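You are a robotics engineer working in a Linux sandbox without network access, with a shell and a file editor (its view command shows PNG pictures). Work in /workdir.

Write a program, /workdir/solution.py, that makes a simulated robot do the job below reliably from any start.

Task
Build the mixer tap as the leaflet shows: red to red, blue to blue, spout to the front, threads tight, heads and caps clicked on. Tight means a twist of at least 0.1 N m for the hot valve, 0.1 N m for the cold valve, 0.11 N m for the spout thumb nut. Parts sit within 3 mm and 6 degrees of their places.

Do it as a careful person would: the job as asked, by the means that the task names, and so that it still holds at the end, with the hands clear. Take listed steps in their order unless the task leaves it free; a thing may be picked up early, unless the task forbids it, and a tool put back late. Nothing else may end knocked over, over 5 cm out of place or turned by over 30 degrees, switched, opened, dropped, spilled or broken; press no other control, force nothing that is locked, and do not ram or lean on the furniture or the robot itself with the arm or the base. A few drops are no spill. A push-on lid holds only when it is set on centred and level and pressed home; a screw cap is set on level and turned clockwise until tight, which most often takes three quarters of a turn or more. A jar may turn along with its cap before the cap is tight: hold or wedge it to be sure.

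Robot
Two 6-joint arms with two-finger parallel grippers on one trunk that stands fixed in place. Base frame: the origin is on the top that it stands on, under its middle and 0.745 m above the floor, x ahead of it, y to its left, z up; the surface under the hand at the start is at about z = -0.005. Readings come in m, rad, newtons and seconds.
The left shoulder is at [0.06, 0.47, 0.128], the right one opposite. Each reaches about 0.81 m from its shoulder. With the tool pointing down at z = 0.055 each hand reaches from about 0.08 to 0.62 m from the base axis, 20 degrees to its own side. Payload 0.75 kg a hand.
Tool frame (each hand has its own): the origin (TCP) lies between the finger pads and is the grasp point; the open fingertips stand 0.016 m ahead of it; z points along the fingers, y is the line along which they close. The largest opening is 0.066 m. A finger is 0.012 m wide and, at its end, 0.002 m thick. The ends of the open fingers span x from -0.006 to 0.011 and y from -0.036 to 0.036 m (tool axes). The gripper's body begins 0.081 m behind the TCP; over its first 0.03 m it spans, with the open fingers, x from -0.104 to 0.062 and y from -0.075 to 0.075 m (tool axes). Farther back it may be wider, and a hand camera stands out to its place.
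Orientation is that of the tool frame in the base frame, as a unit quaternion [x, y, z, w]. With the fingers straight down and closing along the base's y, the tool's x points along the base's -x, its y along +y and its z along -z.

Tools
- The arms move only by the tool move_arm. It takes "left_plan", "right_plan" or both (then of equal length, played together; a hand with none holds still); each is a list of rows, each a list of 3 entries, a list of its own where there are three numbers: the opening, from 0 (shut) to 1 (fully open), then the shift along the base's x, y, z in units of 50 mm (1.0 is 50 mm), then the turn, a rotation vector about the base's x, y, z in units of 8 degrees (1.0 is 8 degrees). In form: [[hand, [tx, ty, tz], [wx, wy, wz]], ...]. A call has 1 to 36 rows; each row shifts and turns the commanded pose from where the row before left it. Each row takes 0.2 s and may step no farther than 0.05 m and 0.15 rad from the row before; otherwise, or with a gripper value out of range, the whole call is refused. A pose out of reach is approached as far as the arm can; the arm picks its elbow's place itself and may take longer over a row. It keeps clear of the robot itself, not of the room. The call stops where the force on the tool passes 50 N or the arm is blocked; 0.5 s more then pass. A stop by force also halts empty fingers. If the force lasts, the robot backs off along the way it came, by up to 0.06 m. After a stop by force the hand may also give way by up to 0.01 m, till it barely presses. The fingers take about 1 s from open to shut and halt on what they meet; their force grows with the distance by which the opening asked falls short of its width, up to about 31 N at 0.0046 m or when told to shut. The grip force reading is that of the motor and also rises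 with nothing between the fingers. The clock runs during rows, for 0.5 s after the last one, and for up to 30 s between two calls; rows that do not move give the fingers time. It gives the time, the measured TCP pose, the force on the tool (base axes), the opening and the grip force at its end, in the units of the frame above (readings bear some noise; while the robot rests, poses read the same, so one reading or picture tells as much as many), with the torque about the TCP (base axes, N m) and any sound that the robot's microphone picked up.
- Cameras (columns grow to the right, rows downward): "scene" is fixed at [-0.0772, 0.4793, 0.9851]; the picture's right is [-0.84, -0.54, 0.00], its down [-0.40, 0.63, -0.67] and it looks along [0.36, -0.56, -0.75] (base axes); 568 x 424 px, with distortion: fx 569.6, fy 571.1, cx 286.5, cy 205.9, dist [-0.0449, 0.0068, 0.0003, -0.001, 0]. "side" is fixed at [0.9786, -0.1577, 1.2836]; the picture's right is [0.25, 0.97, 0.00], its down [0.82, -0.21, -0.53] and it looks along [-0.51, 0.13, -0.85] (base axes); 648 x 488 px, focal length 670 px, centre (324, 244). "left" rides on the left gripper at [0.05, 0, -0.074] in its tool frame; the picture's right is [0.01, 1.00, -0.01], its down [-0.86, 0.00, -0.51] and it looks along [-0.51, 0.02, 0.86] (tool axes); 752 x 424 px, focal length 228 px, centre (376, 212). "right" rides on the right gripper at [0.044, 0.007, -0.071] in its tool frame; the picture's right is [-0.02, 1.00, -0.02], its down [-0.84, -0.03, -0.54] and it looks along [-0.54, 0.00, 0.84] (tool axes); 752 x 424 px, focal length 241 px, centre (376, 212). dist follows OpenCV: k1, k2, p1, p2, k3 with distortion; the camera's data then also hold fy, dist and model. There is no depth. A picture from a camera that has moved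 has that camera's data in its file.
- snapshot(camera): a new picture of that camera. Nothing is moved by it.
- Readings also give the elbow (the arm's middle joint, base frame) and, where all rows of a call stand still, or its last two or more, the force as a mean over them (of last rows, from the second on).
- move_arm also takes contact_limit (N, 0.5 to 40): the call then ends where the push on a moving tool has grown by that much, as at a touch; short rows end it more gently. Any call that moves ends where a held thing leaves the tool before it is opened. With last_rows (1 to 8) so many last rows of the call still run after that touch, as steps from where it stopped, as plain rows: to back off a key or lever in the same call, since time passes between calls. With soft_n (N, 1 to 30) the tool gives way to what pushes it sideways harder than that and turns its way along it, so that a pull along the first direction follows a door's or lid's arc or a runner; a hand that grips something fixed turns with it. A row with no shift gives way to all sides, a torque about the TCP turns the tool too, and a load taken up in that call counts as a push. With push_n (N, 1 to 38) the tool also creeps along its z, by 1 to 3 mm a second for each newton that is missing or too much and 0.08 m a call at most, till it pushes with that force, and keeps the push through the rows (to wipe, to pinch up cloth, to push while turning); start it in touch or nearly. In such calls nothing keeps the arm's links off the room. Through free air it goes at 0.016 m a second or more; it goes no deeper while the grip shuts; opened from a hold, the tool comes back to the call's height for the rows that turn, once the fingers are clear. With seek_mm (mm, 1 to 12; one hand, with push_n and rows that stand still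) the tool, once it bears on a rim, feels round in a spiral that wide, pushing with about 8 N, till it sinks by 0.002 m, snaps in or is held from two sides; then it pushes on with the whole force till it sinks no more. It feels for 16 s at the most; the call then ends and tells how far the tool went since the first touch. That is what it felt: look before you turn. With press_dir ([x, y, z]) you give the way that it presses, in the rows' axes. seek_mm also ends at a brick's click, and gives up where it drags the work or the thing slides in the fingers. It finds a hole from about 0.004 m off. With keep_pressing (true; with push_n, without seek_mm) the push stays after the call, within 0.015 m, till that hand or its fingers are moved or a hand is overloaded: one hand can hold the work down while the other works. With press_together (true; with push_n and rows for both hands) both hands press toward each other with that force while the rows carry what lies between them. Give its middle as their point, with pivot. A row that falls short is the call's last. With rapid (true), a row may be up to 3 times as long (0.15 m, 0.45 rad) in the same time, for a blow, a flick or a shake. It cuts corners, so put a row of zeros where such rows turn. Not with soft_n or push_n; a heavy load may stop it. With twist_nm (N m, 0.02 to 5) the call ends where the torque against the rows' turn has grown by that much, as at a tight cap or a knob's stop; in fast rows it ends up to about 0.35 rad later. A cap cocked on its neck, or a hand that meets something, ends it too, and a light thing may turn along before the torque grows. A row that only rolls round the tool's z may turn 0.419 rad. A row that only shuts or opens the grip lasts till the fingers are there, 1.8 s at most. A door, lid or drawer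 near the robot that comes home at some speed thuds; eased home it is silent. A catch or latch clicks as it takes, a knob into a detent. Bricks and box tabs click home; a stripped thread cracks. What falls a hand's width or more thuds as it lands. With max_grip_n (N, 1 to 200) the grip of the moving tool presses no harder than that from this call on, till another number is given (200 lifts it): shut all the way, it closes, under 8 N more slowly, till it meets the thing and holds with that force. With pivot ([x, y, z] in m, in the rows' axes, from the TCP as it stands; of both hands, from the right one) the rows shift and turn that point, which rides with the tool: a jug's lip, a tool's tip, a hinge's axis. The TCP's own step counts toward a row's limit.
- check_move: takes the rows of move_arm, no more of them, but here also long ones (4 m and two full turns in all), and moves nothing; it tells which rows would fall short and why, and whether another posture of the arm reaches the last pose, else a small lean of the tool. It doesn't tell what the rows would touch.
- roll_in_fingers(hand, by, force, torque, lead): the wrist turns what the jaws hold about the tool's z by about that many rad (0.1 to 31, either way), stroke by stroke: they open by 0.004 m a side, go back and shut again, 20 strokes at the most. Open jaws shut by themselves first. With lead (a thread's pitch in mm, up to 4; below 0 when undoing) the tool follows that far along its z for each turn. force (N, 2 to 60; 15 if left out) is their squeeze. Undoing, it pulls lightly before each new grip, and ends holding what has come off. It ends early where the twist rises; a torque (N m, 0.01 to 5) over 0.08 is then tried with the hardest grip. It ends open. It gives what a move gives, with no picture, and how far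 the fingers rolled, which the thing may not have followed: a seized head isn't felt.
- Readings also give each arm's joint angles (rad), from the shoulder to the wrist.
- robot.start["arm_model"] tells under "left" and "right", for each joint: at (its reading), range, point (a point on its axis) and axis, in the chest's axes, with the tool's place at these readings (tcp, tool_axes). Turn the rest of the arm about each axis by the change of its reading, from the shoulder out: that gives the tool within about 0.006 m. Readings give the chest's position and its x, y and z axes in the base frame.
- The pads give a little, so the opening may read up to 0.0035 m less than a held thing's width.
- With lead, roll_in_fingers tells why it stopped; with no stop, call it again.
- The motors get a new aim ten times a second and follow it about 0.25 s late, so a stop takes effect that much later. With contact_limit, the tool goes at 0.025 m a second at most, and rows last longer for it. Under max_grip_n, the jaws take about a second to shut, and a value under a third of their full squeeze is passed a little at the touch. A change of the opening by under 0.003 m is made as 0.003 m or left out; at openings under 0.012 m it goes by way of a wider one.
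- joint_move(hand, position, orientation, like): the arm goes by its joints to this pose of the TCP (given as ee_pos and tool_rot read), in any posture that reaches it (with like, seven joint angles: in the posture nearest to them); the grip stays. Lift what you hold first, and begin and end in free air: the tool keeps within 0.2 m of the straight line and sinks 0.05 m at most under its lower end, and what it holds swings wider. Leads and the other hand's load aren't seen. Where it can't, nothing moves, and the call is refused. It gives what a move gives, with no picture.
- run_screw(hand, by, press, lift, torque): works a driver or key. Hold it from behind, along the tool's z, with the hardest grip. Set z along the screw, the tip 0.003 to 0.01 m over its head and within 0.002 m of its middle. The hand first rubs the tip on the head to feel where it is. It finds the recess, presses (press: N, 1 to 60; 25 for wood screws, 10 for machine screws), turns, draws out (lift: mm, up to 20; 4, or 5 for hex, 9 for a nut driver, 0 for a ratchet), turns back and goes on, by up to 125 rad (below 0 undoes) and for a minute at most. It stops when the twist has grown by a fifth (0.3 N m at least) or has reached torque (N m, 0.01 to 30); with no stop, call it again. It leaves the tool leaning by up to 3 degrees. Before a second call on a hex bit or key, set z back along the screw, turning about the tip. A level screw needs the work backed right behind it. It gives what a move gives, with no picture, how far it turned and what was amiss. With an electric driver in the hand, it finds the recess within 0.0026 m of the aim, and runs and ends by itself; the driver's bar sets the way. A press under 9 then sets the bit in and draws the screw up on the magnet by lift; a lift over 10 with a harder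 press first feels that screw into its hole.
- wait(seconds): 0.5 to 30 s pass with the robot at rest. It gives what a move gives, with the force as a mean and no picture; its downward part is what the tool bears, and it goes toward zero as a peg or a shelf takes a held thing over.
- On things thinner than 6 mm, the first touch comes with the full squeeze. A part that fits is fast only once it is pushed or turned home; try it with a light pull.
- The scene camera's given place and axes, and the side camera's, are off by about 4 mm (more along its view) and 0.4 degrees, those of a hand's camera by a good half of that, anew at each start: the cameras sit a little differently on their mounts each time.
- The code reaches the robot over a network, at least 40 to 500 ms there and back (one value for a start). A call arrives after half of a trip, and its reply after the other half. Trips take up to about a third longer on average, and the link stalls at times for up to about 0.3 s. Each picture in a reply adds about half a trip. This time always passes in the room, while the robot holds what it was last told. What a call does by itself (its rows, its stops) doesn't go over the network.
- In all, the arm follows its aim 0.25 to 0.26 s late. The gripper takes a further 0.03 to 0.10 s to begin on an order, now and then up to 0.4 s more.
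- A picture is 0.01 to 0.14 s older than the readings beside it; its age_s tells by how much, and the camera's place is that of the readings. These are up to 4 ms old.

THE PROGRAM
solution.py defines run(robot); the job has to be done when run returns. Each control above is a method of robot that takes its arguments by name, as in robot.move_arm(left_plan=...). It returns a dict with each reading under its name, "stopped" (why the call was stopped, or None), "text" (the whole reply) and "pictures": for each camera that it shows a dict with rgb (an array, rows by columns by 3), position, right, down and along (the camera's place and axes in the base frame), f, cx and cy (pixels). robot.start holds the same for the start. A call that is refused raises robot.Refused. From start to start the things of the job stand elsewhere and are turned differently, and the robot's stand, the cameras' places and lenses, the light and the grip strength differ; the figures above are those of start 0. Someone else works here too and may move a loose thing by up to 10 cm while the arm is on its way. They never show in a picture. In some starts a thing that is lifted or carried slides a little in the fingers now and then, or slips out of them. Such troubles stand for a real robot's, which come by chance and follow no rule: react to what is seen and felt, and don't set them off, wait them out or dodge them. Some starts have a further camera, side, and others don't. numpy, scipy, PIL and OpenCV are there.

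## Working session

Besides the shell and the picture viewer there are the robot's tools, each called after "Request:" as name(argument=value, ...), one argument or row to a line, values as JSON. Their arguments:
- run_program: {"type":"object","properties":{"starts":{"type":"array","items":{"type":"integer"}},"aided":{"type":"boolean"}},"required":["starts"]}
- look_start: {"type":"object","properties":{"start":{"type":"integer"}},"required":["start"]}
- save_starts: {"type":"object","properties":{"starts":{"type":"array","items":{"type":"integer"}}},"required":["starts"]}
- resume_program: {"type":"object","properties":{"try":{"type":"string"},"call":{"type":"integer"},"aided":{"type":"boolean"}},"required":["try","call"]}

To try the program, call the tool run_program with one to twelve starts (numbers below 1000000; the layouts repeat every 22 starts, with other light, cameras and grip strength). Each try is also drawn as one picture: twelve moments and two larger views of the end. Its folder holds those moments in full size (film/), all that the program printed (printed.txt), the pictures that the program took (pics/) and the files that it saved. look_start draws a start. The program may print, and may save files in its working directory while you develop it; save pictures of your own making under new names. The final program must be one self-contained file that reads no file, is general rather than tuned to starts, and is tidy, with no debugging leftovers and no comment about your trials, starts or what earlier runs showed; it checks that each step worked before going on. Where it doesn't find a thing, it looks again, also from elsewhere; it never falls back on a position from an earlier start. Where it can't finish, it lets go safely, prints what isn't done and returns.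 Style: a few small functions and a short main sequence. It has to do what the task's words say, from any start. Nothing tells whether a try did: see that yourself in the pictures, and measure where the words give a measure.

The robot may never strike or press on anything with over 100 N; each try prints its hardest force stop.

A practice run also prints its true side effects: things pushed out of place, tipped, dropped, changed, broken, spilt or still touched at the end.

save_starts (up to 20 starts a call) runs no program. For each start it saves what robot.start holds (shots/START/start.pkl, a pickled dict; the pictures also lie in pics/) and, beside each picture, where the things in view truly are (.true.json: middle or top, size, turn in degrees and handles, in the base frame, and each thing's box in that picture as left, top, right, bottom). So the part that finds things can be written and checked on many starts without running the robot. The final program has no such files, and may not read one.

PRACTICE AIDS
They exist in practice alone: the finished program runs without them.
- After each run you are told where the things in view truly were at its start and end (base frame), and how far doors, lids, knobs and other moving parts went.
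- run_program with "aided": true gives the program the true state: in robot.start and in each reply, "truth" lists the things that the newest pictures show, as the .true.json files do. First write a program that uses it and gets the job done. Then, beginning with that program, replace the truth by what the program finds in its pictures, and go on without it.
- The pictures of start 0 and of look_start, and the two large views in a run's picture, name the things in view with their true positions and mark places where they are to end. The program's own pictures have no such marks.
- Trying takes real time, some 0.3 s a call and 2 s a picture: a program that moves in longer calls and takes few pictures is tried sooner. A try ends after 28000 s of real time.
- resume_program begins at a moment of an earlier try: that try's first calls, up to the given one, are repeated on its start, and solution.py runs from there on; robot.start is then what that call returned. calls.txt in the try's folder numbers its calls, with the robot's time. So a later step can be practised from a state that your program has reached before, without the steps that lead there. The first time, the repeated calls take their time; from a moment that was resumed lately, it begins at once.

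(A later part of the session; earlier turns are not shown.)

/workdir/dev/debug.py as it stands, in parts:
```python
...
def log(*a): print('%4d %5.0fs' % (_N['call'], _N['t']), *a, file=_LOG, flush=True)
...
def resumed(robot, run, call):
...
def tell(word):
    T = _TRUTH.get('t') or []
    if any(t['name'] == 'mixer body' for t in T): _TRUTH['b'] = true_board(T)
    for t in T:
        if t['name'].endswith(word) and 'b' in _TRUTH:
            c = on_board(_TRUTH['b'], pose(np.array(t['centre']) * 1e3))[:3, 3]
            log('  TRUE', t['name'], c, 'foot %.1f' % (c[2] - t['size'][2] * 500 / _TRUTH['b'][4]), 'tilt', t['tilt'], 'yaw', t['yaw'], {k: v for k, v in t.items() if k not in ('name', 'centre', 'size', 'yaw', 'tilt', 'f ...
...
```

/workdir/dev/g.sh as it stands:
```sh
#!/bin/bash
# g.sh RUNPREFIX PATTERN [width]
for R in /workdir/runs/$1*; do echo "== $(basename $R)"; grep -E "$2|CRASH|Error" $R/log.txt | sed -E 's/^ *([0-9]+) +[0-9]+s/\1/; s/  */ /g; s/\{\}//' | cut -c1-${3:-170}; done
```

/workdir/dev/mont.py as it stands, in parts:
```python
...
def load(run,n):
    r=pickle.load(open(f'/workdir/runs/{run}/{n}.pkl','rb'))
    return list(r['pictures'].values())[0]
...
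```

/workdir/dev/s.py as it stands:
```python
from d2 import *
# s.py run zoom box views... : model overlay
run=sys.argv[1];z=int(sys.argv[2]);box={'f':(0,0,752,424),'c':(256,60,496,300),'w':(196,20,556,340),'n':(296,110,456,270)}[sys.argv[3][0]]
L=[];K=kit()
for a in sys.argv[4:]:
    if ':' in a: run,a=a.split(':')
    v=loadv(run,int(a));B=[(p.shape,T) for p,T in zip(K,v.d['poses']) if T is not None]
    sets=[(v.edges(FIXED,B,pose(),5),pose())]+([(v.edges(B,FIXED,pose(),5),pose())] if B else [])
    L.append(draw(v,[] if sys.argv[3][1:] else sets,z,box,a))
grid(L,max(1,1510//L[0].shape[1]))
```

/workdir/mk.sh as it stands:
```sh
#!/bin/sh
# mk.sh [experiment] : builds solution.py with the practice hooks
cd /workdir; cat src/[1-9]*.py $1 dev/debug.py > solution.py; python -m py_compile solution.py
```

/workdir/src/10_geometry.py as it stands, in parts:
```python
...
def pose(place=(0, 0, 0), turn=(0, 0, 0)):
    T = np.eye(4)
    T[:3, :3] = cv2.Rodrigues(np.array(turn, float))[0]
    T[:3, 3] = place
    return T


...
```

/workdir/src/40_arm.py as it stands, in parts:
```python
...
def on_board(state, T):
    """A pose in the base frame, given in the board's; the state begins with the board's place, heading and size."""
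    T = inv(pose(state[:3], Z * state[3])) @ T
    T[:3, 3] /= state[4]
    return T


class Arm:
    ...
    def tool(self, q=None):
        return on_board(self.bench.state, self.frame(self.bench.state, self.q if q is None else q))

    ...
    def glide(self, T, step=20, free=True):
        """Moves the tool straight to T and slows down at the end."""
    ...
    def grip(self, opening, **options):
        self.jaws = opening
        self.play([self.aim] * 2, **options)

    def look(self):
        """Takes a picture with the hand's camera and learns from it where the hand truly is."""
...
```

```bash
cd /workdir && dev/g.sh 034_start5 "PLAN|TROUBLE|TRUE|!|REFUSED" 130 | grep -v "left the tool"
```

```text
== 034_start5
52 TRUE valve seal [-105.5 94.6 11.3] foot 9.3 tilt 33 yaw -97.0 
52 PLAN hot seal [-105.2 95.0 9.9 lean 34.6 to -133] cost 22.6 left hand [-2.5 -16.6 0.5 lean 0.0 to -135] q [-1.4 0.7 1.2 0.5 1.6
80 TROUBLE it left the fingers
80 TRUE valve seal [ 0.5 89.6 103. ] foot 100.9 tilt 3 yaw -121.0 
80 TRUE valve seal [-98.6 -99.2 10.3] foot 8.3 tilt 0 yaw -97.0 
84 ! joint_move None ['heard: thud']
104 TRUE valve seal [ -99.7 -107.5 11.3] foot 9.3 tilt 33 yaw -97.0 
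104 PLAN cold seal [-100.3 -106.6 10.3 lean 34.4 to -92] cost 20.8 right hand [-2.5 -16.6 0.5 lean 0.0 to -135] q [0.8 0.1 2.3 1. 
153 TRUE valve seal [ -1.5 -88.6 97.9] foot 95.8 tilt 1 yaw -48.0 
175 TRUE valve seal [ 0.5 -89.6 97.9] foot 95.8 tilt 1 yaw -47.0 
175 PLAN hot valve [-54.1 138.9 19.9 lean 105.9 to 77] cost 6.7 left hand [23.0 0.0 6.0 lean 90.0 to 180] q [-0.9 0.3 1.9 -0.3 0.8
232 TRUE hot valve [ 0.5 89.6 117.4] foot 87.6 tilt 0 yaw 60.0 
340 TRUE hot valve [ -0.5 89.6 113.3] foot 83.4 tilt 0 yaw 140.0 
340 PLAN cold valve [91.7 -352.2 8.3 lean 104.9 to -15] cost 4.6 right hand [22.6 0.0 1.6 lean 80.0 to 180] q [ 0.1 0.6 1.4 0.2 1.
389 TRUE cold valve [ 0.5 -89.6 117.4] foot 87.6 tilt 0 yaw -56.0 
496 TRUE cold valve [ -0.5 -89.6 113.3] foot 83.4 tilt 0 yaw 23.0 
496 PLAN hot shroud [26.4 169.2 0.3 lean 0.5 to 27] cost 1.5 left hand [-0.4 0.0 -4.8 lean 10.0 to 180] q [-0.8 0.5 1.5 -0.2 1.1 -
534 TRUE valve shroud [ -1.5 90.7 110.2] foot 99.4 tilt 0 yaw 152.0 
534 PLAN cold shroud [-44.0 -153.8 -0.8 lean 0.3 to -151] cost 2.0 right hand [1.6 0.0 -4.3 lean 20.0 to 180] q [ 0.9 0.1 2.2 -0.3
541 TROUBLE it is not where it was
541 TRUE valve shroud [ -1.5 90.7 110.2] foot 99.4 tilt 0 yaw 152.0 
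541 TRUE valve shroud [ 3.8 -194.8 11.3] foot 0.5 tilt 0 yaw -98.0 
543 PLAN hot head [82.3 201.6 -0.5 lean 0.1 to 103] cost 1.1 left hand [-2.5 0.0 -6.0 lean 0.0 to 180] q [-0.7 0.5 1.5 0. 1.1 -0. 
578 TRUE hot tap head [ -0.5 89.6 143.2] foot 127.2 tilt 1 yaw 47.0 
590 ! move_arm None ['heard: snap']
601 TRUE hot tap head [ -0.5 89.6 137. ] foot 121.0 tilt 0 yaw 47.0 
601 PLAN cold head [82.9 -166.0 0.2 lean 0.8 to 117] cost 1.0 right hand [-0.2 0.0 -5.8 lean 10.0 to 180] q [ 0.6 0.6 1.4 0. 1.4 -
636 TRUE cold tap head [ 0.5 -89.6 142.1] foot 126.2 tilt 1 yaw -118.0 
648 ! move_arm None ['heard: snap']
662 TRUE cold tap head [ 0.5 -89.6 137. ] foot 121.0 tilt 0 yaw -118.0 
662 PLAN hot cap [-77.8 36.3 0.6 lean 0.5 to 152] cost 2.5 left hand [-0.8 0.0 -5.8 lean 10.0 to 180] q [-1.3 0.7 1.2 0.2 1.3 1.3]
828 TROUBLE it does not go in
828 TRUE hot index cap [ -0.5 87.6 166.9] foot 159.1 tilt 4 yaw -166.0 
828 TRUE cold index cap [-98.4 -33.3 7.2] foot -0.5 tilt 0 yaw -10.0 
830 PLAN cold cap [-100.4 -32.2 0.7 lean 0.2 to 116] cost 1.8 right hand [-2.5 0.0 -6.0 lean 0.0 to 180] q [1.1 0.4 1.7 0.1 1.1 0.
882 TRUE cold index cap [ 0.5 -89.6 156.6] foot 148.8 tilt 0 yaw -10.0 
906 TRUE cold index cap [ 0.5 -89.6 156.6] foot 148.8 tilt 0 yaw -11.0 
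906 PLAN bearing [-50.0 -262.0 8.0 lean 0.0 to 0] cost 1.1 right hand [-2.5 0.0 1.5 lean 0.0 to 180] q [0.6 0. 2.2 0.1 0.9 0.1] 1.
947 TRUE spout bearing [-0. -0. 91.7] foot 89.1 tilt 0 yaw -76.0 
947 PLAN spout [100.0 64.0 0.6 lean 2.0 to 90] cost 2.9 right hand [6.4 0.0 -15.4 lean 20.0 to 180] q [0.8 0.9 0.8 0.3 1.2 2.4] 0.
968 REFUSED joint_move it found no way there; nothing moved
996 TRUE swivel spout [-70.1 -0.8 124.6] foot 92.2 tilt 2 yaw -89.0 
996 PLAN thumb nut [30.7 -252.9 0.5 lean 0.2 to -7] cost 1.4 right hand [-2.5 0.0 -3.0 lean 0.0 to 180] q [0.5 0.2 2. 0.1 1. 0. ] 
1140 TROUBLE it does not go in
1140 TRUE spout thumb nut [ 0. 0. 158.6] foot 149.9 tilt 2 yaw 93.0 
```

```bash
cd /workdir && cat > dev/r.sh <<'EOF'
#!/bin/bash
# r.sh RUN FROM TO [pattern] [width]
awk -v a=$2 -v b=$3 '$1>=a && $1<=b' /workdir/runs/$1/log.txt | grep -E "${4:-.}" | sed -E 's/^ *([0-9]+) +[0-9]+s/\1/; s/  */ /g; s/\{\}//; s/(look [0-9]+ [a-z]+ q [0-9.]+) \[[^]]*\]/\1/' | cut -c1-${5:-260}
EOF
chmod +x dev/r.sh; dev/r.sh 034_start4 51 73; dev/r.sh 034_start4 97 123;  dev/r.sh 034_start5 52 80
```

```text
51 look 11 left q 0.67 tool [-106.9 105.2 37. ]
51 sight [-108.5 107.1 9.3 lean 31.8 to 133] -> [-107.5 107.0 9.6 lean 33.4 to 135] q 0.58
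51 TRUE valve seal [-108.6 108.3 11.6] foot 9.6 tilt 32 yaw -90.0 
51 PLAN hot seal [-107.5 107.0 9.6 lean 33.4 to 135] cost 23.6 left hand [-2.5 -16.6 0.5 lean 0.0 to -135] q [-1.4 0.3 2. 0.7 0.5 0.3] 0.2s
55 look 12 left q 0.70 tool [-112.2 109.5 67.8]
55 sight [-107.5 107.0 9.6 lean 33.4 to 135] -> [-107.5 107.0 9.5 lean 33.5 to 133] q 0.61
57 look 13 left q 0.61 tool [-109.4 104.9 38.2]
57 sight [-107.5 107.0 9.5 lean 33.5 to 133] -> [-107.7 106.9 9.6 lean 33.4 to 133] q 0.57
70 creep -3.6 3.2 7.0 | -2.0 1.6 4.5 | -1.0 0.6 1.9 | -0.1 -1.3 1.7 | 0.1 -1.4 1.7 | 0.1 -1.4 1.7 | 0.0 -1.1 1.6 | -0.4 -0.1 1.8 | -0.5 -0.1 1.8 | -0.3 -0.4 2.0 | -0.3 -1.0 1.9 | -0.4 -0.9 1.9 | -0.4 -1.0 1.9
71 grip 0.0 {'max_grip_n': 200} -> 0.0 24.9 tool [-97.6 97. 15.9] scale 0.973
73 look 14 left q 0.61 tool [-97.4 103.1 46.9]
73 inspect [0.2 -16.6 2.9 lean 1.7 to 53] -> [0.2 -16.6 2.9 lean 1.7 to 53] q 0.18 open 0.0 at [-108.5 113.8 40.1 lean 32.2 to 135]
73 TROUBLE it left the fingers
73 TRUE valve seal [-103.8 103.9 12.6] foot 10.6 tilt 33 yaw -90.0 
73 TRUE valve seal [-100.5 -98.9 10.6] foot 8.5 tilt 0 yaw 80.0 
97 look 17 right q 0.54 tool [-106. -101.2 39.3]
97 sight [-110.1 -101.9 9.7 lean 31.9 to -165] -> [-108.9 -102.4 10.3 lean 34.1 to -163] q 0.55
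97 TRUE valve seal [-109.9 -102.3 12.6] foot 10.6 tilt 33 yaw 85.0 
97 PLAN cold seal [-108.9 -102.4 10.3 lean 34.1 to -163] cost 20.2 right hand [-2.5 16.6 0.5 lean 0.0 to 135] q [ 1.3 0.1 2.4 -0.9 0.6 0.2] 0.1s
101 look 18 right q 0.70 tool [-115.1 -102.5 69.1]
101 sight [-108.9 -102.4 10.3 lean 34.1 to -163] -> [-108.3 -102.9 10.1 lean 34.3 to -161] q 0.55
103 look 19 right q 0.62 tool [-108.5 -98.8 37.3]
103 sight [-108.3 -102.9 10.1 lean 34.3 to -161] -> [-108.4 -102.7 10.1 lean 34.1 to -159] q 0.49
120 creep -5.0 -1.2 6.0 | -3.1 -0.8 3.4 | -1.1 -1.2 1.2 | 0.6 0.9 1.1 | 0.8 1.2 1.3 | 0.9 1.2 1.3 | 0.5 0.7 1.2 | 0.1 -0.1 1.1 | -0.1 -0.2 1.0 | -0.0 -0.2 1.0 | -0.0 -0.1 0.9 | 0.1 0.0 0.9 | 0.3 0.2 1.0 | 0.7 0.7 1.0 | 0.7 0.7 0.9 | 0.7 0.7 0.9 | 0.7 0.7 0.8
121 grip 0.0 {'max_grip_n': 200} -> 0.0 26.1 tool [-97. -96.8 15.6] scale 0.974
123 look 20 right q 0.63 tool [ -98. -101. 51.3]
123 inspect [-2.3 16.6 2.8 lean 0.7 to -85] -> [-2.3 16.6 2.8 lean 0.7 to -85] q 0.11 open 0.0 at [-112.0 -107.6 44.2 lean 33.4 to -160]
123 TROUBLE it left the fingers
123 TRUE valve seal [-103.8 102.9 12.6] foot 10.6 tilt 33 yaw -90.0 
123 TRUE valve seal [-104.8 -101.6 11.6] foot 9.6 tilt 32 yaw 88.0 
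52 look 11 right q 0.66 tool [-103.1 96.3 33.9]
52 sight [-106.9 94.4 9.3 lean 31.9 to -134] -> [-105.2 95.0 9.9 lean 34.6 to -133] q 0.53
52 TRUE valve seal [-105.5 94.6 11.3] foot 9.3 tilt 33 yaw -97.0 
52 PLAN hot seal [-105.2 95.0 9.9 lean 34.6 to -133] cost 22.6 left hand [-2.5 -16.6 0.5 lean 0.0 to -135] q [-1.4 0.7 1.2 0.5 1.6 -0.8] 0.2s
59 look 12 left q 0.71 tool [-106.8 89.2 67.5]
59 sight [-105.2 95.0 9.9 lean 34.6 to -133] -> [-105.0 95.6 10.0 lean 34.2 to -136] q 0.59
61 look 13 left q 0.63 tool [-102.3 94.7 32.9]
61 sight [-105.0 95.6 10.0 lean 34.2 to -136] -> [-104.9 95.6 10.0 lean 34.4 to -137] q 0.50
68 creep -2.7 -3.3 4.6 | -1.3 -1.6 2.6 | -0.6 -0.5 1.1 | -0.6 -0.4 1.1 | -0.6 -0.5 1.0 | -0.5 -0.4 1.1 | -0.4 -0.4 1.1
69 grip 0.0 {'max_grip_n': 200} -> 4.7 32.9 tool [-92.1 105.1 19.2] scale 0.967
71 look 14 left q 0.72 tool [-92.3 107.6 58.7]
71 inspect [-2.7 -16.6 1.3 lean 0.6 to -37] -> [-2.5 -15.9 0.4 lean 1.1 to -148] q 0.56 open 4.5 at [-103.3 99.7 50.0 lean 35.1 to -138]
75 look 15 left q 0.74 tool [ 16.2 97.3 136. ]
75 inspect [-2.5 -15.9 0.4 lean 1.1 to -148] -> [-2.6 -15.9 0.8 lean 1.0 to 132] q 0.45 open 4.5 at [1.1 91.6 137.0 lean 1.2 to 26]
79 creep 3.2 1.1 8.2 | 1.3 0.2 5.1 | 1.2 0.6 1.2 | -0.1 0.2 -0.7
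80 look 16 left q 0.73 tool [ 15.1 95.9 102.9]
80 inspect [-2.6 -15.9 0.8 lean 1.0 to 132] -> [-2.6 -15.9 0.8 lean 1.0 to 132] q 0.28 open 4.5 at [0.1 90.1 103.5 lean 0.1 to -22]
80 TROUBLE it left the fingers
80 TRUE valve seal [ 0.5 89.6 103. ] foot 100.9 tilt 3 yaw -121.0 
80 TRUE valve seal [-98.6 -99.2 10.3] foot 8.3 tilt 0 yaw -97.0 
```

```bash
cd /workdir/dev && python s.py 034_start4 3 c 13 14 034_start5:14 16
```

```text
(no output)
```

View /workdir/v/a.png

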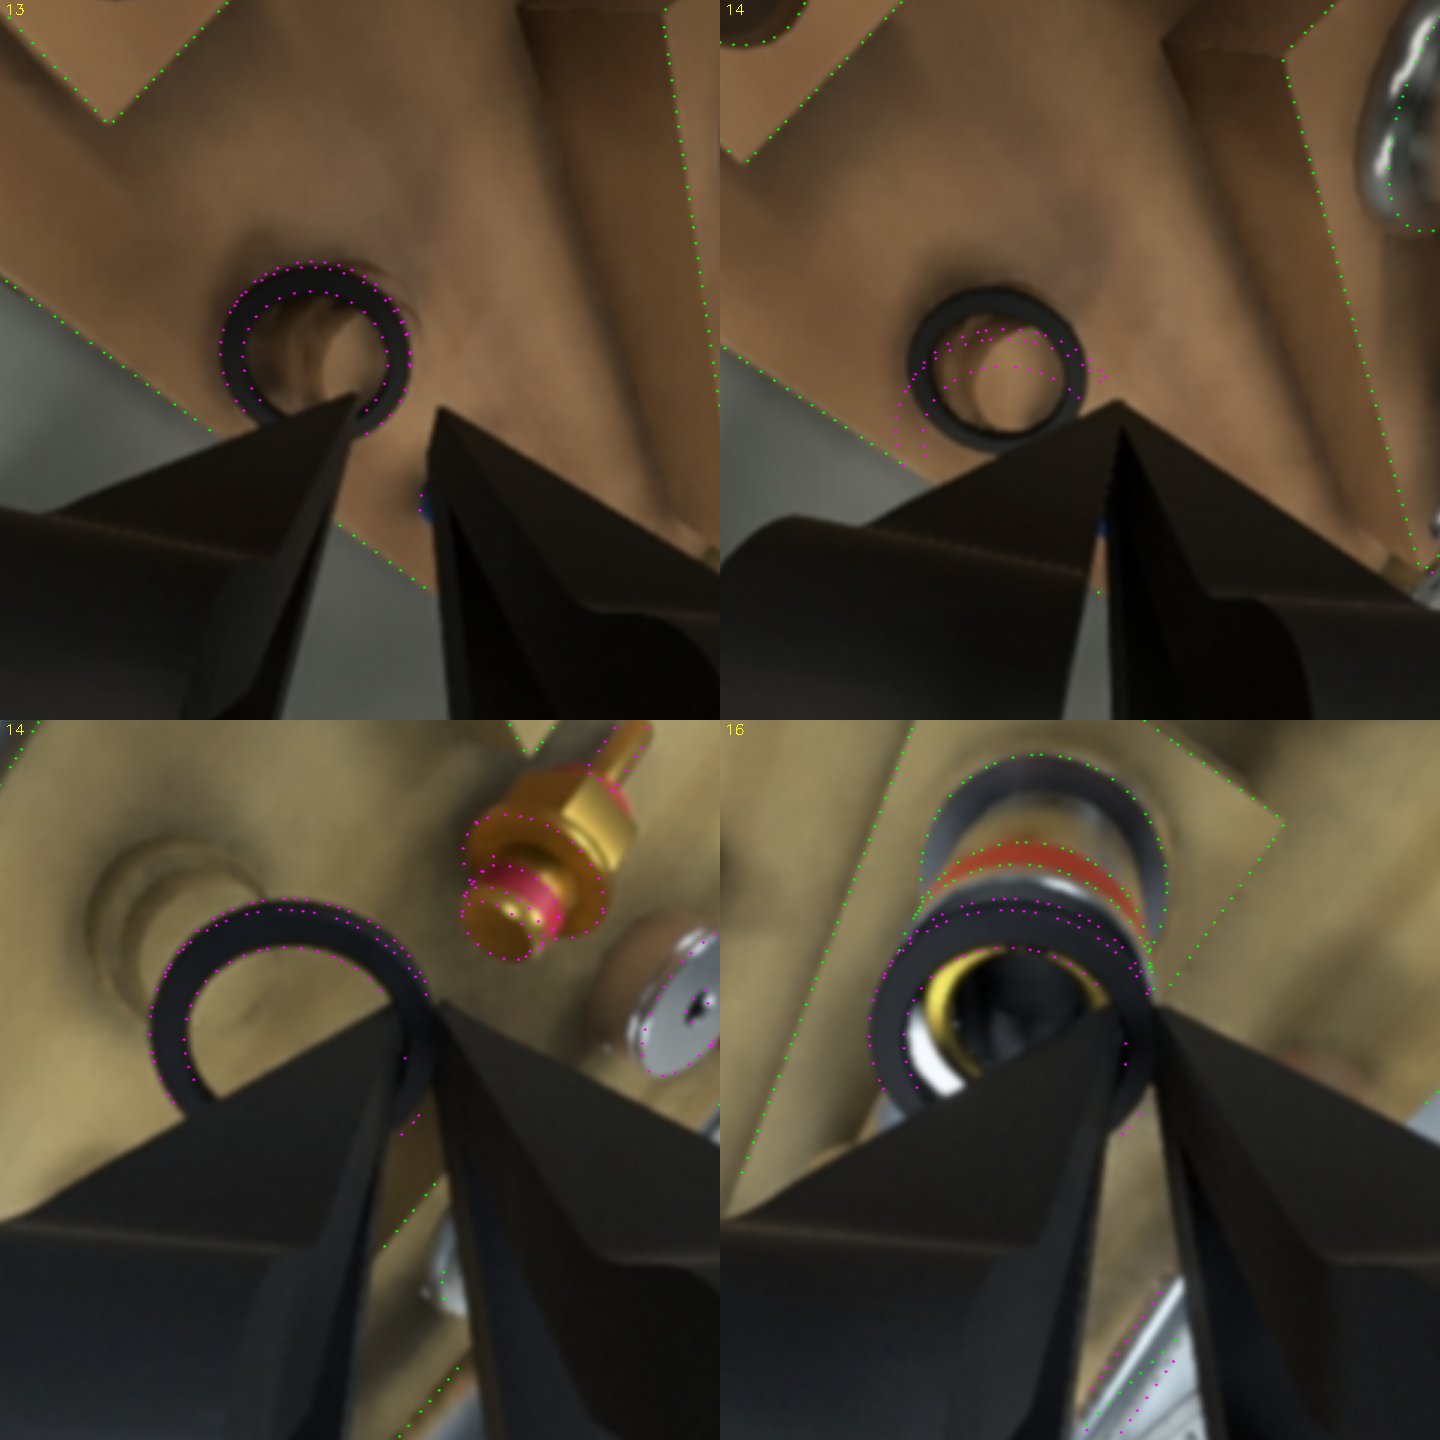

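```bash
cd /workdir && cat > dev/x5.py <<'EOF'
def true_seal(arm):
    arm.look();tell('xx')
    C=[(on_board(_TRUTH['b'], pose(np.array(t['centre'])*1e3))[:3,3],t['tilt']) for t in _TRUTH['t'] if t['name']=='valve seal']
    return min(C,key=lambda c:norm(c[0]-arm.tool()[:3,3]),default=(np.zeros(3),99))
def SHOW(arm):
    c,t=true_seal(arm);log('SHOW',_N['pic'],arm.tool()[:3,3],'%.1f'%(arm.opening/arm.bench.state[4]),c,t)
def run(robot):
    b=resumed(robot,'034_start4',70); arm=b.arms[0]
    SHOW(arm)
    for o in (9,5.5,2.4,0):
        arm.grip(o);SHOW(arm)
    arm.glide(pose(Z*20)@arm.tool(),free=False);SHOW(arm)
EOF
./mk.sh dev/x5.py
```

```text
(no output)
```

Request:
resume_program(
  try="034_start4",
  call=70,
  aided=true,
)

```text
start 4: the program ran to its end; ended at 118 s after 11 calls; force stops 0; side effects: none; picture: runs/035_start4/film.png
truly, at the start (base frame, m): valve seal middle [0.216, 0.036, 0.013], turned -85.0 degrees; valve shroud middle [0.289, 0.111, 0.014], turned 132.0 degrees; valve seal middle [0.229, -0.158, 0.013], turned 80.0 degrees; valve shroud middle [0.316, -0.254, 0.014], turned 98.0 degrees; spout bearing middle [0.289, -0.312, 0.013], turned 84.0 degrees; swivel spout middle [0.417, -0.053, 0.033], turned 4.0 degrees; hot valve middle [0.18, 0.172, 0.015], turned 146.0 degrees; hot tap head middle [0.375, 0.126, 0.019], turned -84.0 degrees; hot index cap middle [0.222, -0.081, 0.011], turned 12.0 degrees; cold valve middle [0.403, -0.375, 0.004], turned -77.0 degrees; cold tap head middle [0.419, -0.202, 0.019], turned 12.0 degrees; cold index cap middle [0.214, -0.029, 0.011], turned -88.0 degrees; spout thumb nut middle [0.291, -0.388, 0.0], turned -151.0 degrees; mixer body middle [0.32,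 -0.055, 0.076], turned -86.0 degrees
truly, at the end (base frame, m): valve seal middle [0.211, 0.038, 0.014], turned -86.0 degrees; valve shroud middle [0.289, 0.111, 0.014], turned 132.0 degrees; valve seal middle [0.229, -0.158, 0.013], turned 80.0 degrees; valve shroud middle [0.316, -0.254, 0.014], turned 98.0 degrees; spout bearing middle [0.289, -0.312, 0.013], turned 84.0 degrees; swivel spout middle [0.417, -0.053, 0.033], turned 4.0 degrees; hot valve middle [0.18, 0.172, 0.015], turned 147.0 degrees; hot tap head middle [0.375, 0.126, 0.019], turned -84.0 degrees; hot index cap middle [0.222, -0.081, 0.011], turned 12.0 degrees; cold valve middle [0.403, -0.375, 0.004], turned -77.0 degrees; cold tap head middle [0.419, -0.202, 0.019], turned 12.0 degrees; cold index cap middle [0.214, -0.029, 0.011], turned -88.0 degrees; spout thumb nut middle [0.291, -0.388, 0.0], turned -151.0 degrees; mixer body middle [0.32, -0.055, 0.076], turned -86.0 degrees; mixer tap board middle [0.32, -0.055, 0.014], turned -86.0 degrees; mixer tap leaflet middle [0.588, 0.012, 0.124], turned -87.0 degrees
```

```bash
cd /workdir/dev && ./g.sh 035 "SHOW|grip"; python s.py 035_start4 3 n- 1 2 3 4 5 6
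```

```text
== 035_start4
71 SHOW 1 [-99.5 94.6 20.2] 12.5 [-104.8 102.9 11.6] 32
72 grip 9.0  -> 8.4 0.3 tool [-98.4 95.2 19.3] scale 0.973
73 SHOW 2 [-98.5 95.1 19.4] 8.6 [-105.8 104. 13.7] 20
74 grip 5.5  -> 4.3 0.0 tool [-98.9 96. 18.1] scale 0.974
75 SHOW 3 [-99.3 96.1 18.3] 4.4 [-106.9 103.1 17.8] 0
76 grip 2.4  -> 4.8 0.1 tool [-98.8 95.8 18.5] scale 0.974
77 SHOW 4 [-98.6 95.9 18.1] 4.9 [-106.9 103.1 17.8] 0
78 grip 0.0  -> 0.0 25.8 tool [-99.1 96.1 18.3] scale 0.974
79 SHOW 5 [-99. 95.7 18.6] 0.0 [-106.9 103.1 17.8] 0
81 SHOW 6 [-100.6 100.9 24.4] 0.0 [-104.8 102.9 11.6] 33
```

View /workdir/v/a.png

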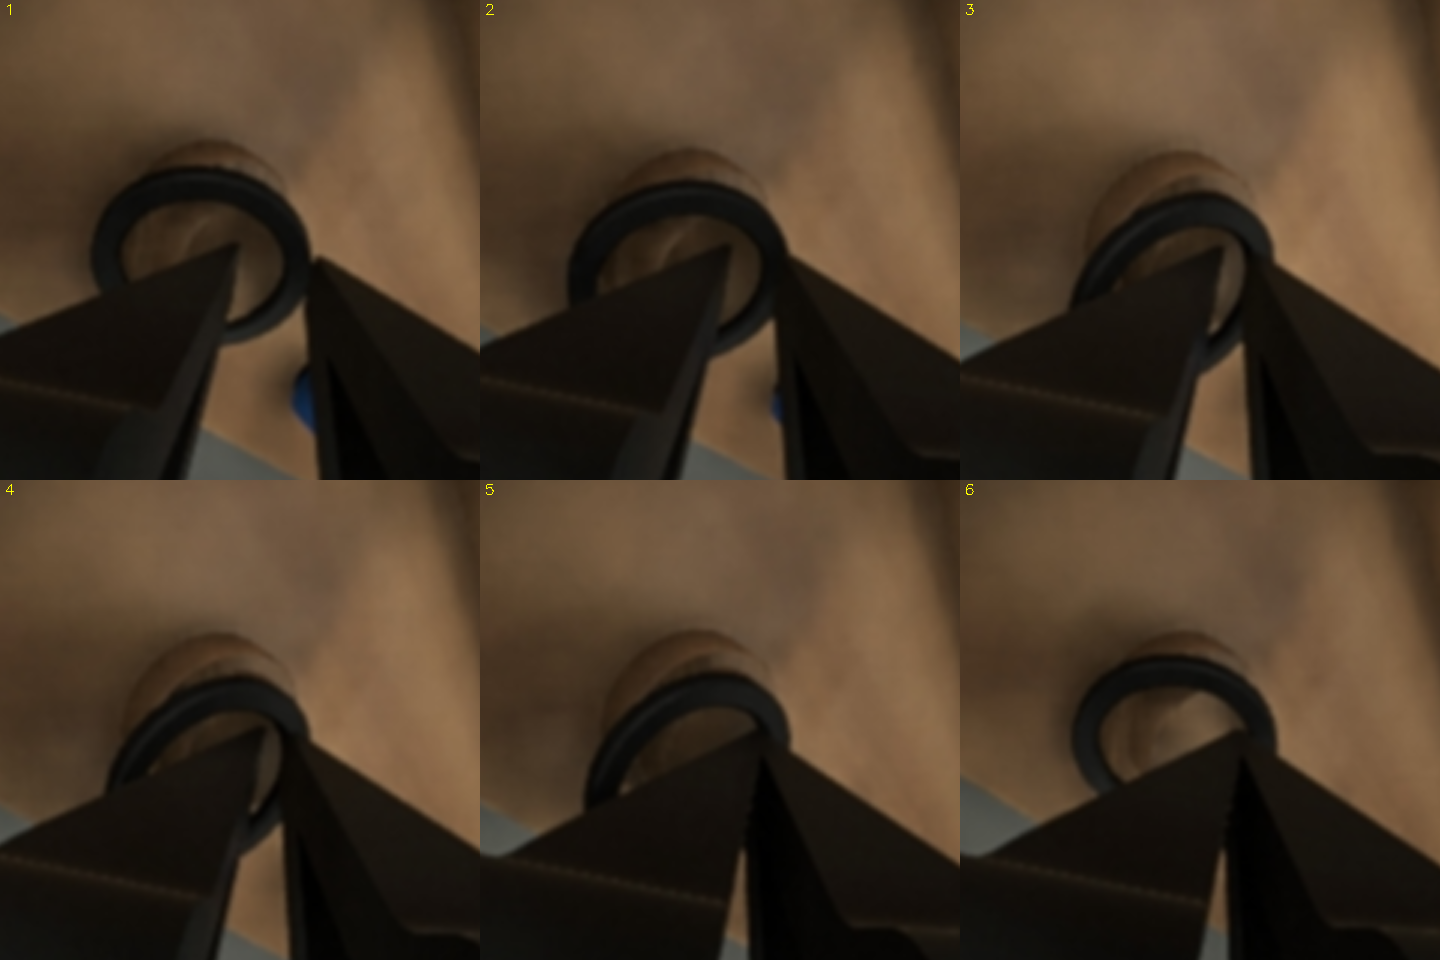

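```bash
cd /workdir && dev/r.sh 034_start4 284 300; echo; dev/r.sh 034_start4 519 590 "creep|sink|inspect|grip|!"; echo;  dev/r.sh 034_start5 850 906 "creep|sink|inspect|grip|!|sight"; echo; dev/r.sh 034_start4 772 850 "sink|inspect|grip|!"; dev/r.sh 034_start5 996 1140 "sink|grip|!"
```

```text
284 grip 66.0  -> 66.0 0.1 tool [ -37.6 -432.4 306. ] scale 0.973
284 PLAN cold valve [35.4 -338.8 9.1 lean 105.9 to 8] cost 5.1 right hand [-26.5 0.0 -2.7 lean 70.0 to 0] q [0.2 0.6 1.5 0.1 1.6 0. ] 1.1s
290 look 34 right q 0.89 tool [ 78.9 -335.2 44.8]
290 sight [35.4 -338.8 9.1 lean 105.9 to 8] -> [36.2 -340.7 9.3 lean 105.0 to 9] q 0.72
292 look 35 right q 0.76 tool [ 58.5 -338. 13. ]
292 sight [36.2 -340.7 9.3 lean 105.0 to 9] -> [36.1 -340.4 9.4 lean 105.2 to 8] q 0.71
296 creep -0.2 -0.1 7.2 | 0.2 -0.0 3.6 | 0.9 0.3 1.6 | 0.1 -0.1 -0.0
297 grip 0.0 {'max_grip_n': 200} -> 28.2 32.8 tool [ 58.9 -337.7 -4.9] scale 0.973
298 ! move_arm stopped in row 6 (right hand): the held thing left the tool; the commanded pose is now the measured one ['stopped in row 6 (right hand): the held thing left the tool; the commanded pose is now the measured one']
300 look 36 right q 0.63 tool [ 58.2 -338.2 37.9]
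300 inspect [-26.9 0.0 -1.5 lean 70.2 to -0] -> [-26.9 0.0 -1.5 lean 70.2 to -0] q 0.26 open 0.0 at [35.6 -341.2 52.4 lean 105.7 to 8]
300 TROUBLE it left the fingers
300 TRUE hot valve [ 0.1 89.4 113.1] foot 83.4 tilt 0 yaw 179.0 
300 TRUE cold valve [ 53.5 -337.8 1.4] foot -28.4 tilt 105 yaw -77.0 

519 grip 66.0  -> 66.0 0.0 tool [ 2.1 -88.9 166.4] scale 0.974
529 creep -0.4 0.6 4.4 | -0.3 0.8 1.5 | -0.3 0.2 -0.8
530 grip 0.0 {'max_grip_n': 200} -> 19.8 33.1 tool [-102.1 -21.2 2.1] scale 0.974
532 inspect [-1.3 -0.0 -1.3 lean 0.4 to 175] -> [-0.8 -0.0 -1.5 lean 0.4 to -135] q 0.57 open 19.8 at [-102.0 -19.8 42.2 lean 1.0 to -152]
536 inspect [-0.8 -0.0 -1.5 lean 0.4 to -135] -> [-0.8 0.0 -1.8 lean 0.4 to -116] q 0.57 open 19.7 at [-1.0 90.3 187.5 lean 0.4 to -42]
540 creep -0.6 -0.6 7.6 | -0.7 -0.8 3.7 | -0.1 0.2 0.8 | -0.1 0.2 -0.2
541 inspect [-0.8 0.0 -1.8 lean 0.4 to -116] -> [-0.9 0.1 -1.7 lean 0.4 to -108] q 0.56 open 19.7 at [0.1 90.5 160.1 lean 0.5 to 97]
544 creep 0.1 0.5 5.6 | -0.2 0.7 3.0 | 0.4 -0.2 0.9 | 0.4 0.1 -1.3
547 sink 0.4 0.1 3.2 | 0.5 0.0 3.1 | 0.5 0.1 3.2 | -0.6 2.3 4.8
549 inspect [-0.9 0.1 -1.7 lean 0.4 to -108] -> [-0.8 0.1 -1.9 lean 0.2 to -77] q 0.61 open 19.7 at [1.0 91.5 176.9 lean 0.1 to 93]
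553 creep 1.1 0.7 9.1 | 0.6 0.3 5.4 | -0.5 -0.4 5.3 | -0.8 -0.1 0.1
554 inspect [-0.8 0.1 -1.9 lean 0.2 to -77] -> [-0.9 0.1 -1.8 lean 0.2 to -56] q 0.50 open 19.7 at [-0.7 90.0 159.8 lean 0.3 to -37]
559 creep -2.2 -0.0 5.3 | -2.1 -0.3 3.1 | -1.5 0.9 5.9 | 0.6 -0.6 4.0 | 0.3 -0.1 1.8 | -0.1 0.2 -1.7
563 sink -0.1 0.3 2.8 | -0.2 0.1 2.7 | -0.1 0.1 2.7 | -0.1 0.2 2.7 | -1.2 2.0 3.4
565 inspect [-0.9 0.1 -1.8 lean 0.2 to -56] -> [-0.8 -0.0 -1.9 lean 0.4 to 6] q 0.60 open 19.7 at [0.7 89.8 174.0 lean 0.5 to -58]
568 creep 0.8 0.0 3.6 | 0.2 -0.2 0.8 | -0.1 -0.0 -0.1
569 inspect [-0.8 -0.0 -1.9 lean 0.4 to 6] -> [-0.9 -0.0 -1.9 lean 0.5 to 10] q 0.53 open 19.7 at [0.3 90.2 160.2 lean 0.7 to -85]
575 creep -0.5 -1.1 5.7 | -0.9 -0.6 3.0 | -0.9 -0.7 0.2 | -1.3 -0.1 1.0 | -0.6 0.6 1.3 | -0.2 -0.6 -0.3 | 0.3 -0.1 -0.5
579 sink 0.3 -0.1 4.0 | 0.5 -0.5 2.9 | 0.5 -0.5 2.9 | 0.3 -0.7 2.8 | -0.8 1.2 8.2
581 inspect [-0.9 -0.0 -1.9 lean 0.5 to 10] -> [-0.8 -0.0 -2.0 lean 0.8 to 30] q 0.63 open 19.7 at [-0.3 90.1 176.7 lean 0.6 to 45]
586 creep 1.5 -0.3 8.8 | 0.7 0.1 5.5 | -0.0 -0.1 1.8 | 0.2 -0.4 1.8 | -0.0 0.5 -1.0
587 inspect [-0.8 -0.0 -2.0 lean 0.8 to 30] -> [-0.9 -0.1 -2.0 lean 0.9 to 30] q 0.57 open 19.6 at [-0.0 90.3 159.0 lean 0.3 to -21]
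588 creep 0.7 -1.0 4.5 | 0.2 -0.0 -1.0

855 creep 1.7 -0.3 10.2 | 1.0 0.7 7.2 | -0.4 1.1 4.4 | -1.0 0.6 1.8 | -0.1 0.3 1.2 | -0.6 0.0 -0.7
856 inspect [-1.1 0.1 -5.5 lean 0.3 to -134] -> [-1.1 0.1 -5.5 lean 0.3 to -140] q 0.56 open 19.5 at [-0.7 -90.5 159.3 lean 0.2 to -151]
872 creep -0.7 -0.5 4.8 | 0.2 -0.9 1.5 | 0.6 -0.2 -0.4 | 0.6 -0.2 -0.3 | 0.3 -1.0 -0.9 | -1.3 -1.3 -1.0 | -0.6 0.0 -0.9 | -0.4 0.3 -0.9 | -0.4 0.3 -0.9 | -0.4 0.3 -0.9 | -0.4 0.3 -0.9 | -0.4 0.3 -0.9 | -0.4 0.3 -0.9 | -0.4 0.3 -0.8 | -0.4 0.3 -0.8 | 0.4 -0.5 -
879 sink 0.3 -0.7 3.5 | 1.2 0.3 1.4 | 1.1 0.3 1.2 | 1.1 0.5 1.1 | 1.1 0.5 1.1 | 1.2 0.5 1.2 | 1.1 0.6 1.1 | -0.1 -0.6 1.3
880 grip 35.5  -> 35.5 0.1 tool [ -0.4 -90.8 156.6] scale 0.967
882 sight [-0.1 -90.6 151.3 lean 0.2 to 116] -> [-0.5 -90.8 152.4 lean 2.0 to 162] q 0.64
890 creep 1.3 0.8 7.6 | 1.1 0.5 4.0 | -0.1 -0.1 1.5 | -0.4 -0.9 -1.0
904 grip 23.0  -> 23.0 0.1 tool [ -2.1 -90.4 180.3] scale 0.967
906 sight [0.0 -90.0 150.0 lean 0.0 to 0] -> [-0.3 -90.5 151.5 lean 0.2 to 156] q 0.63

784 grip 0.0 {'max_grip_n': 200} -> 31.7 33.1 tool [ -50.6 -342. -8.2] scale 0.974
786 inspect [-2.5 -0.0 -2.7 lean 0.2 to 37] -> [-2.7 -0.1 -2.5 lean 1.5 to 7] q 0.67 open 31.7 at [-54.0 -343.0 34.8 lean 1.3 to 65]
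790 inspect [-2.7 -0.1 -2.5 lean 1.5 to 7] -> [-2.7 -0.1 -2.5 lean 1.6 to 10] q 0.67 open 31.6 at [0.7 0.3 177.4 lean 0.3 to 78]
793 inspect [-2.7 -0.1 -2.5 lean 1.6 to 10] -> [-2.8 -0.1 -2.5 lean 1.5 to 13] q 0.70 open 31.6 at [-0.8 0.6 151.6 lean 0.7 to 42]
799 sink -0.3 0.0 12.0 | -0.3 -0.2 9.3 | -0.5 -0.1 9.2 | -0.4 -0.0 9.2 | -1.1 -1.1 11.3
801 inspect [-2.8 -0.1 -2.5 lean 1.5 to 13] -> [-2.7 0.1 -2.9 lean 1.7 to 24] q 0.65 open 31.6 at [0.4 -0.7 165.7 lean 0.7 to 134]
806 inspect [-2.7 0.1 -2.9 lean 1.7 to 24] -> [-2.7 0.1 -3.0 lean 1.8 to 22] q 0.70 open 31.6 at [-0.2 -0.3 151.5 lean 0.3 to 53]
819 sink 0.2 0.0 13.1 | 0.3 -0.0 13.1 | 0.2 0.0 13.2 | -3.1 -2.2 12.9
821 inspect [-2.7 0.1 -3.0 lean 1.8 to 22] -> [-2.7 -0.0 -3.0 lean 2.0 to 29] q 0.68 open 31.6 at [0.9 -2.6 160.5 lean 1.2 to 96]
824 inspect [-2.7 -0.0 -3.0 lean 2.0 to 29] -> [-2.6 -0.0 -3.0 lean 1.9 to 28] q 0.66 open 31.6 at [-0.8 -0.6 150.8 lean 0.8 to 59]
834 sink -0.3 -0.1 12.5 | -0.7 -0.8 10.6 | -0.8 -0.7 8.7 | -0.9 -0.7 8.7 | -0.9 -0.7 8.7
836 inspect [-2.6 -0.0 -3.0 lean 1.9 to 28] -> [-2.6 0.0 -3.2 lean 1.3 to 54] q 0.66 open 31.6 at [-0.4 0.3 160.9 lean 0.5 to -133]
841 inspect [-2.6 0.0 -3.2 lean 1.3 to 54] -> [-2.6 0.0 -3.1 lean 1.2 to 63] q 0.68 open 31.6 at [-0.3 -0.2 151.5 lean 0.3 to -143]
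1008 grip 0.0 {'max_grip_n': 200} -> 31.2 33.1 tool [ 33.3 -251.2 2.1] scale 0.968
1024 sink -0.3 -0.1 12.4 | 0.0 0.2 11.0 | -0.6 0.6 6.9 | -0.6 0.6 7.0 | -0.7 -0.7 8.6
1045 sink 1.2 1.3 14.1 | 1.0 1.0 13.0 | 1.0 1.1 12.9 | -0.9 -1.8 14.0
1058 sink 0.1 -0.4 11.0 | -0.4 -0.3 10.4 | -0.2 -0.8 6.6 | -0.5 -0.7 6.5 | -1.6 -1.7 9.5
1077 sink -0.1 0.1 11.4 | 0.7 -0.3 8.4 | 0.4 -0.6 6.8 | 0.5 -0.6 6.9 | -0.1 -1.1 8.0
1104 sink 0.5 -0.4 10.9 | 0.5 -0.3 10.9 | 0.6 -0.0 8.3 | 0.7 0.0 7.0 | -1.7 -1.7 8.9
1124 sink 0.2 -0.5 12.1 | 0.3 1.3 9.2 | 0.2 1.5 6.2 | 0.2 1.6 6.2 | -1.0 -0.6 7.4
1139 sink -0.3 0.3 12.0 | -0.1 0.8 11.7 | -0.1 0.9 11.6 | -1.9 -1.6 14.4
```

```bash
cd /workdir && dev/r.sh 034_start5 560 602 "creep|sink|look|grip|!|sight" 200; dev/r.sh 034_start5 662 700 "creep|sink|inspect|grip|!|sight" 200;  dev/r.sh 034_start5 820 906 "look"; dev/r.sh 034_start5 990 1020 "look"; cat runs/034_start5/printed.txt | head; ls runs/034_start5 | grep -v '^v[0-9]'; python - <<'EOF'
import numpy as np
K=np.loadtxt('/workdir/runs/034_start5/k.txt')
f=K[:,15]
i=np.flatnonzero(f>18)
print([(int(k),round(f[k])) for k in i])
EOF
```

```text
562 look 71 left q 0.61 tool [ 0.7 88.1 188.2]
566 creep 0.6 0.1 6.5 | 0.4 -0.1 3.7 | 0.7 -0.6 3.4 | 0.1 -0.2 -1.7
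567 look 72 left q 0.64 tool [ 1.6 87.8 153.5]
568 creep 0.5 -0.4 3.4 | 0.0 -0.4 -0.6
575 sink 0.0 -0.4 21.9 | 0.5 -0.5 16.1 | 0.2 -0.4 13.2 | 0.6 -0.9 10.2 | 0.4 -0.6 6.0 | 0.5 -0.7 5.0 | 0.5 -0.8 4.2 | -0.2 0.3 4.9
576 grip 60.5  -> 60.5 0.0 tool [ -1.1 89.8 134.9] scale 0.968
578 look 73 left q 0.72 tool [ -1.8 91. 175.4]
578 sight [-0.2 90.2 126.8 lean 0.2 to 139] -> [0.3 90.9 128.2 lean 1.6 to -129] q 0.73
581 look 74 left q 0.78 tool [ -1.9 87.9 189.4]
583 look 75 left q 0.77 tool [ -1. 90.4 165.9]
585 creep -1.0 0.4 5.9 | -0.2 0.1 3.8 | 0.0 0.6 0.2
590 ! move_arm None ['heard: snap']
599 grip 37.5  -> 37.5 0.0 tool [ 0.7 92.2 171.4] scale 0.968
601 look 76 left q 0.75 tool [ -1. 94.3 212.5]
601 sight [0.0 90.0 122.0 lean 0.0 to 0] -> [-0.2 90.6 122.1 lean 1.1 to 142] q 0.76
662 sight [0.0 -90.0 122.0 lean 0.0 to 0] -> [-0.6 -89.7 121.6 lean 0.5 to -40] q 0.72
668 sight [-77.8 36.3 0.6 lean 0.5 to 152] -> [-78.5 36.1 1.0 lean 0.6 to 177] q 0.76
670 sight [-78.5 36.1 1.0 lean 0.6 to 177] -> [-78.4 36.2 1.1 lean 0.7 to 179] q 0.70
675 creep 1.7 1.4 6.4 | 0.3 -0.0 5.0 | 0.3 -0.1 1.3 | 0.4 -0.5 0.6 | 0.1 -0.0 -0.5
676 grip 0.0 {'max_grip_n': 200} -> 19.5 32.9 tool [-80.4 36.6 4.7] scale 0.968
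678 inspect [-0.8 0.1 -3.9 lean 10.3 to -178] -> [-1.1 0.1 -4.1 lean 9.6 to -173] q 0.62 open 19.5 at [-79.0 39.6 40.2 lean 1.7 to -154]
682 inspect [-1.1 0.1 -4.1 lean 9.6 to -173] -> [-1.6 0.2 -3.6 lean 9.1 to -173] q 0.41 open 19.5 at [0.3 89.3 186.9 lean 0.5 to -120]
687 creep -0.9 -1.4 7.2 | -0.5 0.1 4.1 | -0.6 -0.2 0.9 | -0.5 -0.1 0.8 | 0.9 -0.3 0.5
688 inspect [-1.6 0.2 -3.6 lean 9.1 to -173] -> [-1.7 0.1 -3.5 lean 8.9 to -173] q 0.48 open 19.5 at [0.7 89.8 160.6 lean 0.3 to 149]
820 look 102 left q 0.79 tool [ -1.8 87.6 164.8]
836 look 103 right q 0.59 tool [-99.8 -29.7 60.2]
838 look 104 right q 0.68 tool [-99.1 -30.2 28.7]
845 look 105 right q 0.69 tool [-100.1 -33.1 47.1]
849 look 106 right q 0.79 tool [ 0.4 -91. 196.6]
856 look 107 right q 0.80 tool [ -0.1 -89.5 164.8]
882 look 108 right q 0.78 tool [ -0.7 -90. 196.3]
885 look 109 right q 0.78 tool [ 0.5 -89.2 197.4]
887 look 110 right q 0.81 tool [ 1.3 -89.2 177.6]
906 look 111 right q 0.79 tool [ -3.2 -92.2 220.8]
996 look 123 right q 0.70 tool [ -2.9 -1.3 145.8]
1001 look 124 right q 0.76 tool [ 34.1 -252.7 60.4]
1003 look 125 right q 0.78 tool [ 33.6 -252.4 26.2]
1010 look 126 right q 0.74 tool [ 30.5 -251.7 45.2]
1014 look 127 right q 0.61 tool [ 1.7 1.9 181. ]
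1018 look 128 right q 0.59 tool [ -0.3 2. 152.9]
calls.txt
ck.pkl
film
film.png
k.txt
log.txt
moves.pkl
pics
printed.txt
solution.py
start.pkl
[(97, 19), (464, 20), (465, 21), (508, 21), (509, 22), (510, 26), (511, 29), (512, 32), (513, 37), (719, 19), (720, 21), (721, 24), (722, 26)]
```

```bash
cd /workdir/dev && python s.py 034_start5 3 n 76 104 107 111 127 128; python - <<'EOF'
import numpy as np
np.set_printoptions(precision=0,suppress=True,linewidth=200)
K=np.loadtxt('/workdir/runs/034_start5/k.txt')
for a in (452,500,709): print(K[a:a+16,15])
import pickle
for n in (76,104,111,127,128):
    d=pickle.load(open('/workdir/runs/034_start5/v%03d.pkl'%n,'rb'))
    if n in (104,127): 
        for t in d['truth']:
            if any(w in t['name'] for w in ('cold index','nut','cold tap','swivel')): print(t)
EOF
```

```text
[ 4.  5.  7.  9.  9. 10.  8. 12. 11. 14. 16. 18. 20. 21. -6. -6.]
[ 4.  4.  6.  6. 12. 14. 13. 18. 21. 22. 26. 29. 32. 37. -4. -3.]
[ 3.  2.  3.  4.  6.  9. 11. 12. 14. 17. 19. 21. 24. 26. -4. -4.]
{'name': 'swivel spout', 'centre': [0.437, -0.044, 0.041], 'size': [0.035, 0.17, 0.063], 'yaw': 1.0, 'tilt': 2, 'foot_top_z': [0.005, 0.076]}
{'name': 'cold tap head', 'centre': [0.342, -0.128, 0.144], 'size': [0.046, 0.046, 0.031], 'yaw': -118.0, 'tilt': 0, 'foot_top_z': [0.129, 0.16]}
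{'name': 'cold index cap', 'centre': [0.244, -0.075, 0.018], 'size': [0.021, 0.021, 0.015], 'yaw': -10.0, 'tilt': 0, 'foot_top_z': [0.011, 0.026]}
{'name': 'spout thumb nut', 'centre': [0.375, -0.285, 0.02], 'size': [0.033, 0.033, 0.017], 'yaw': 49.0, 'tilt': 0, 'foot_top_z': [0.011, 0.028]}
{'name': 'swivel spout', 'centre': [0.271, -0.043, 0.132], 'size': [0.035, 0.17, 0.063], 'yaw': -89.0, 'tilt': 2, 'foot_top_z': [0.097, 0.166]}
{'name': 'cold tap head', 'centre': [0.341, -0.128, 0.144], 'size': [0.046, 0.046, 0.031], 'yaw': -118.0, 'tilt': 0, 'foot_top_z': [0.129, 0.16]}
{'name': 'cold index cap', 'centre': [0.341, -0.129, 0.163], 'size': [0.021, 0.021, 0.015], 'yaw': -11.0, 'tilt': 0, 'foot_top_z': [0.156, 0.171]}
{'name': 'spout thumb nut', 'centre': [0.341, -0.042, 0.193], 'size': [0.033, 0.033, 0.017], 'yaw': 94.0, 'tilt': 1, 'foot_top_z': [0.184, 0.202]}
```

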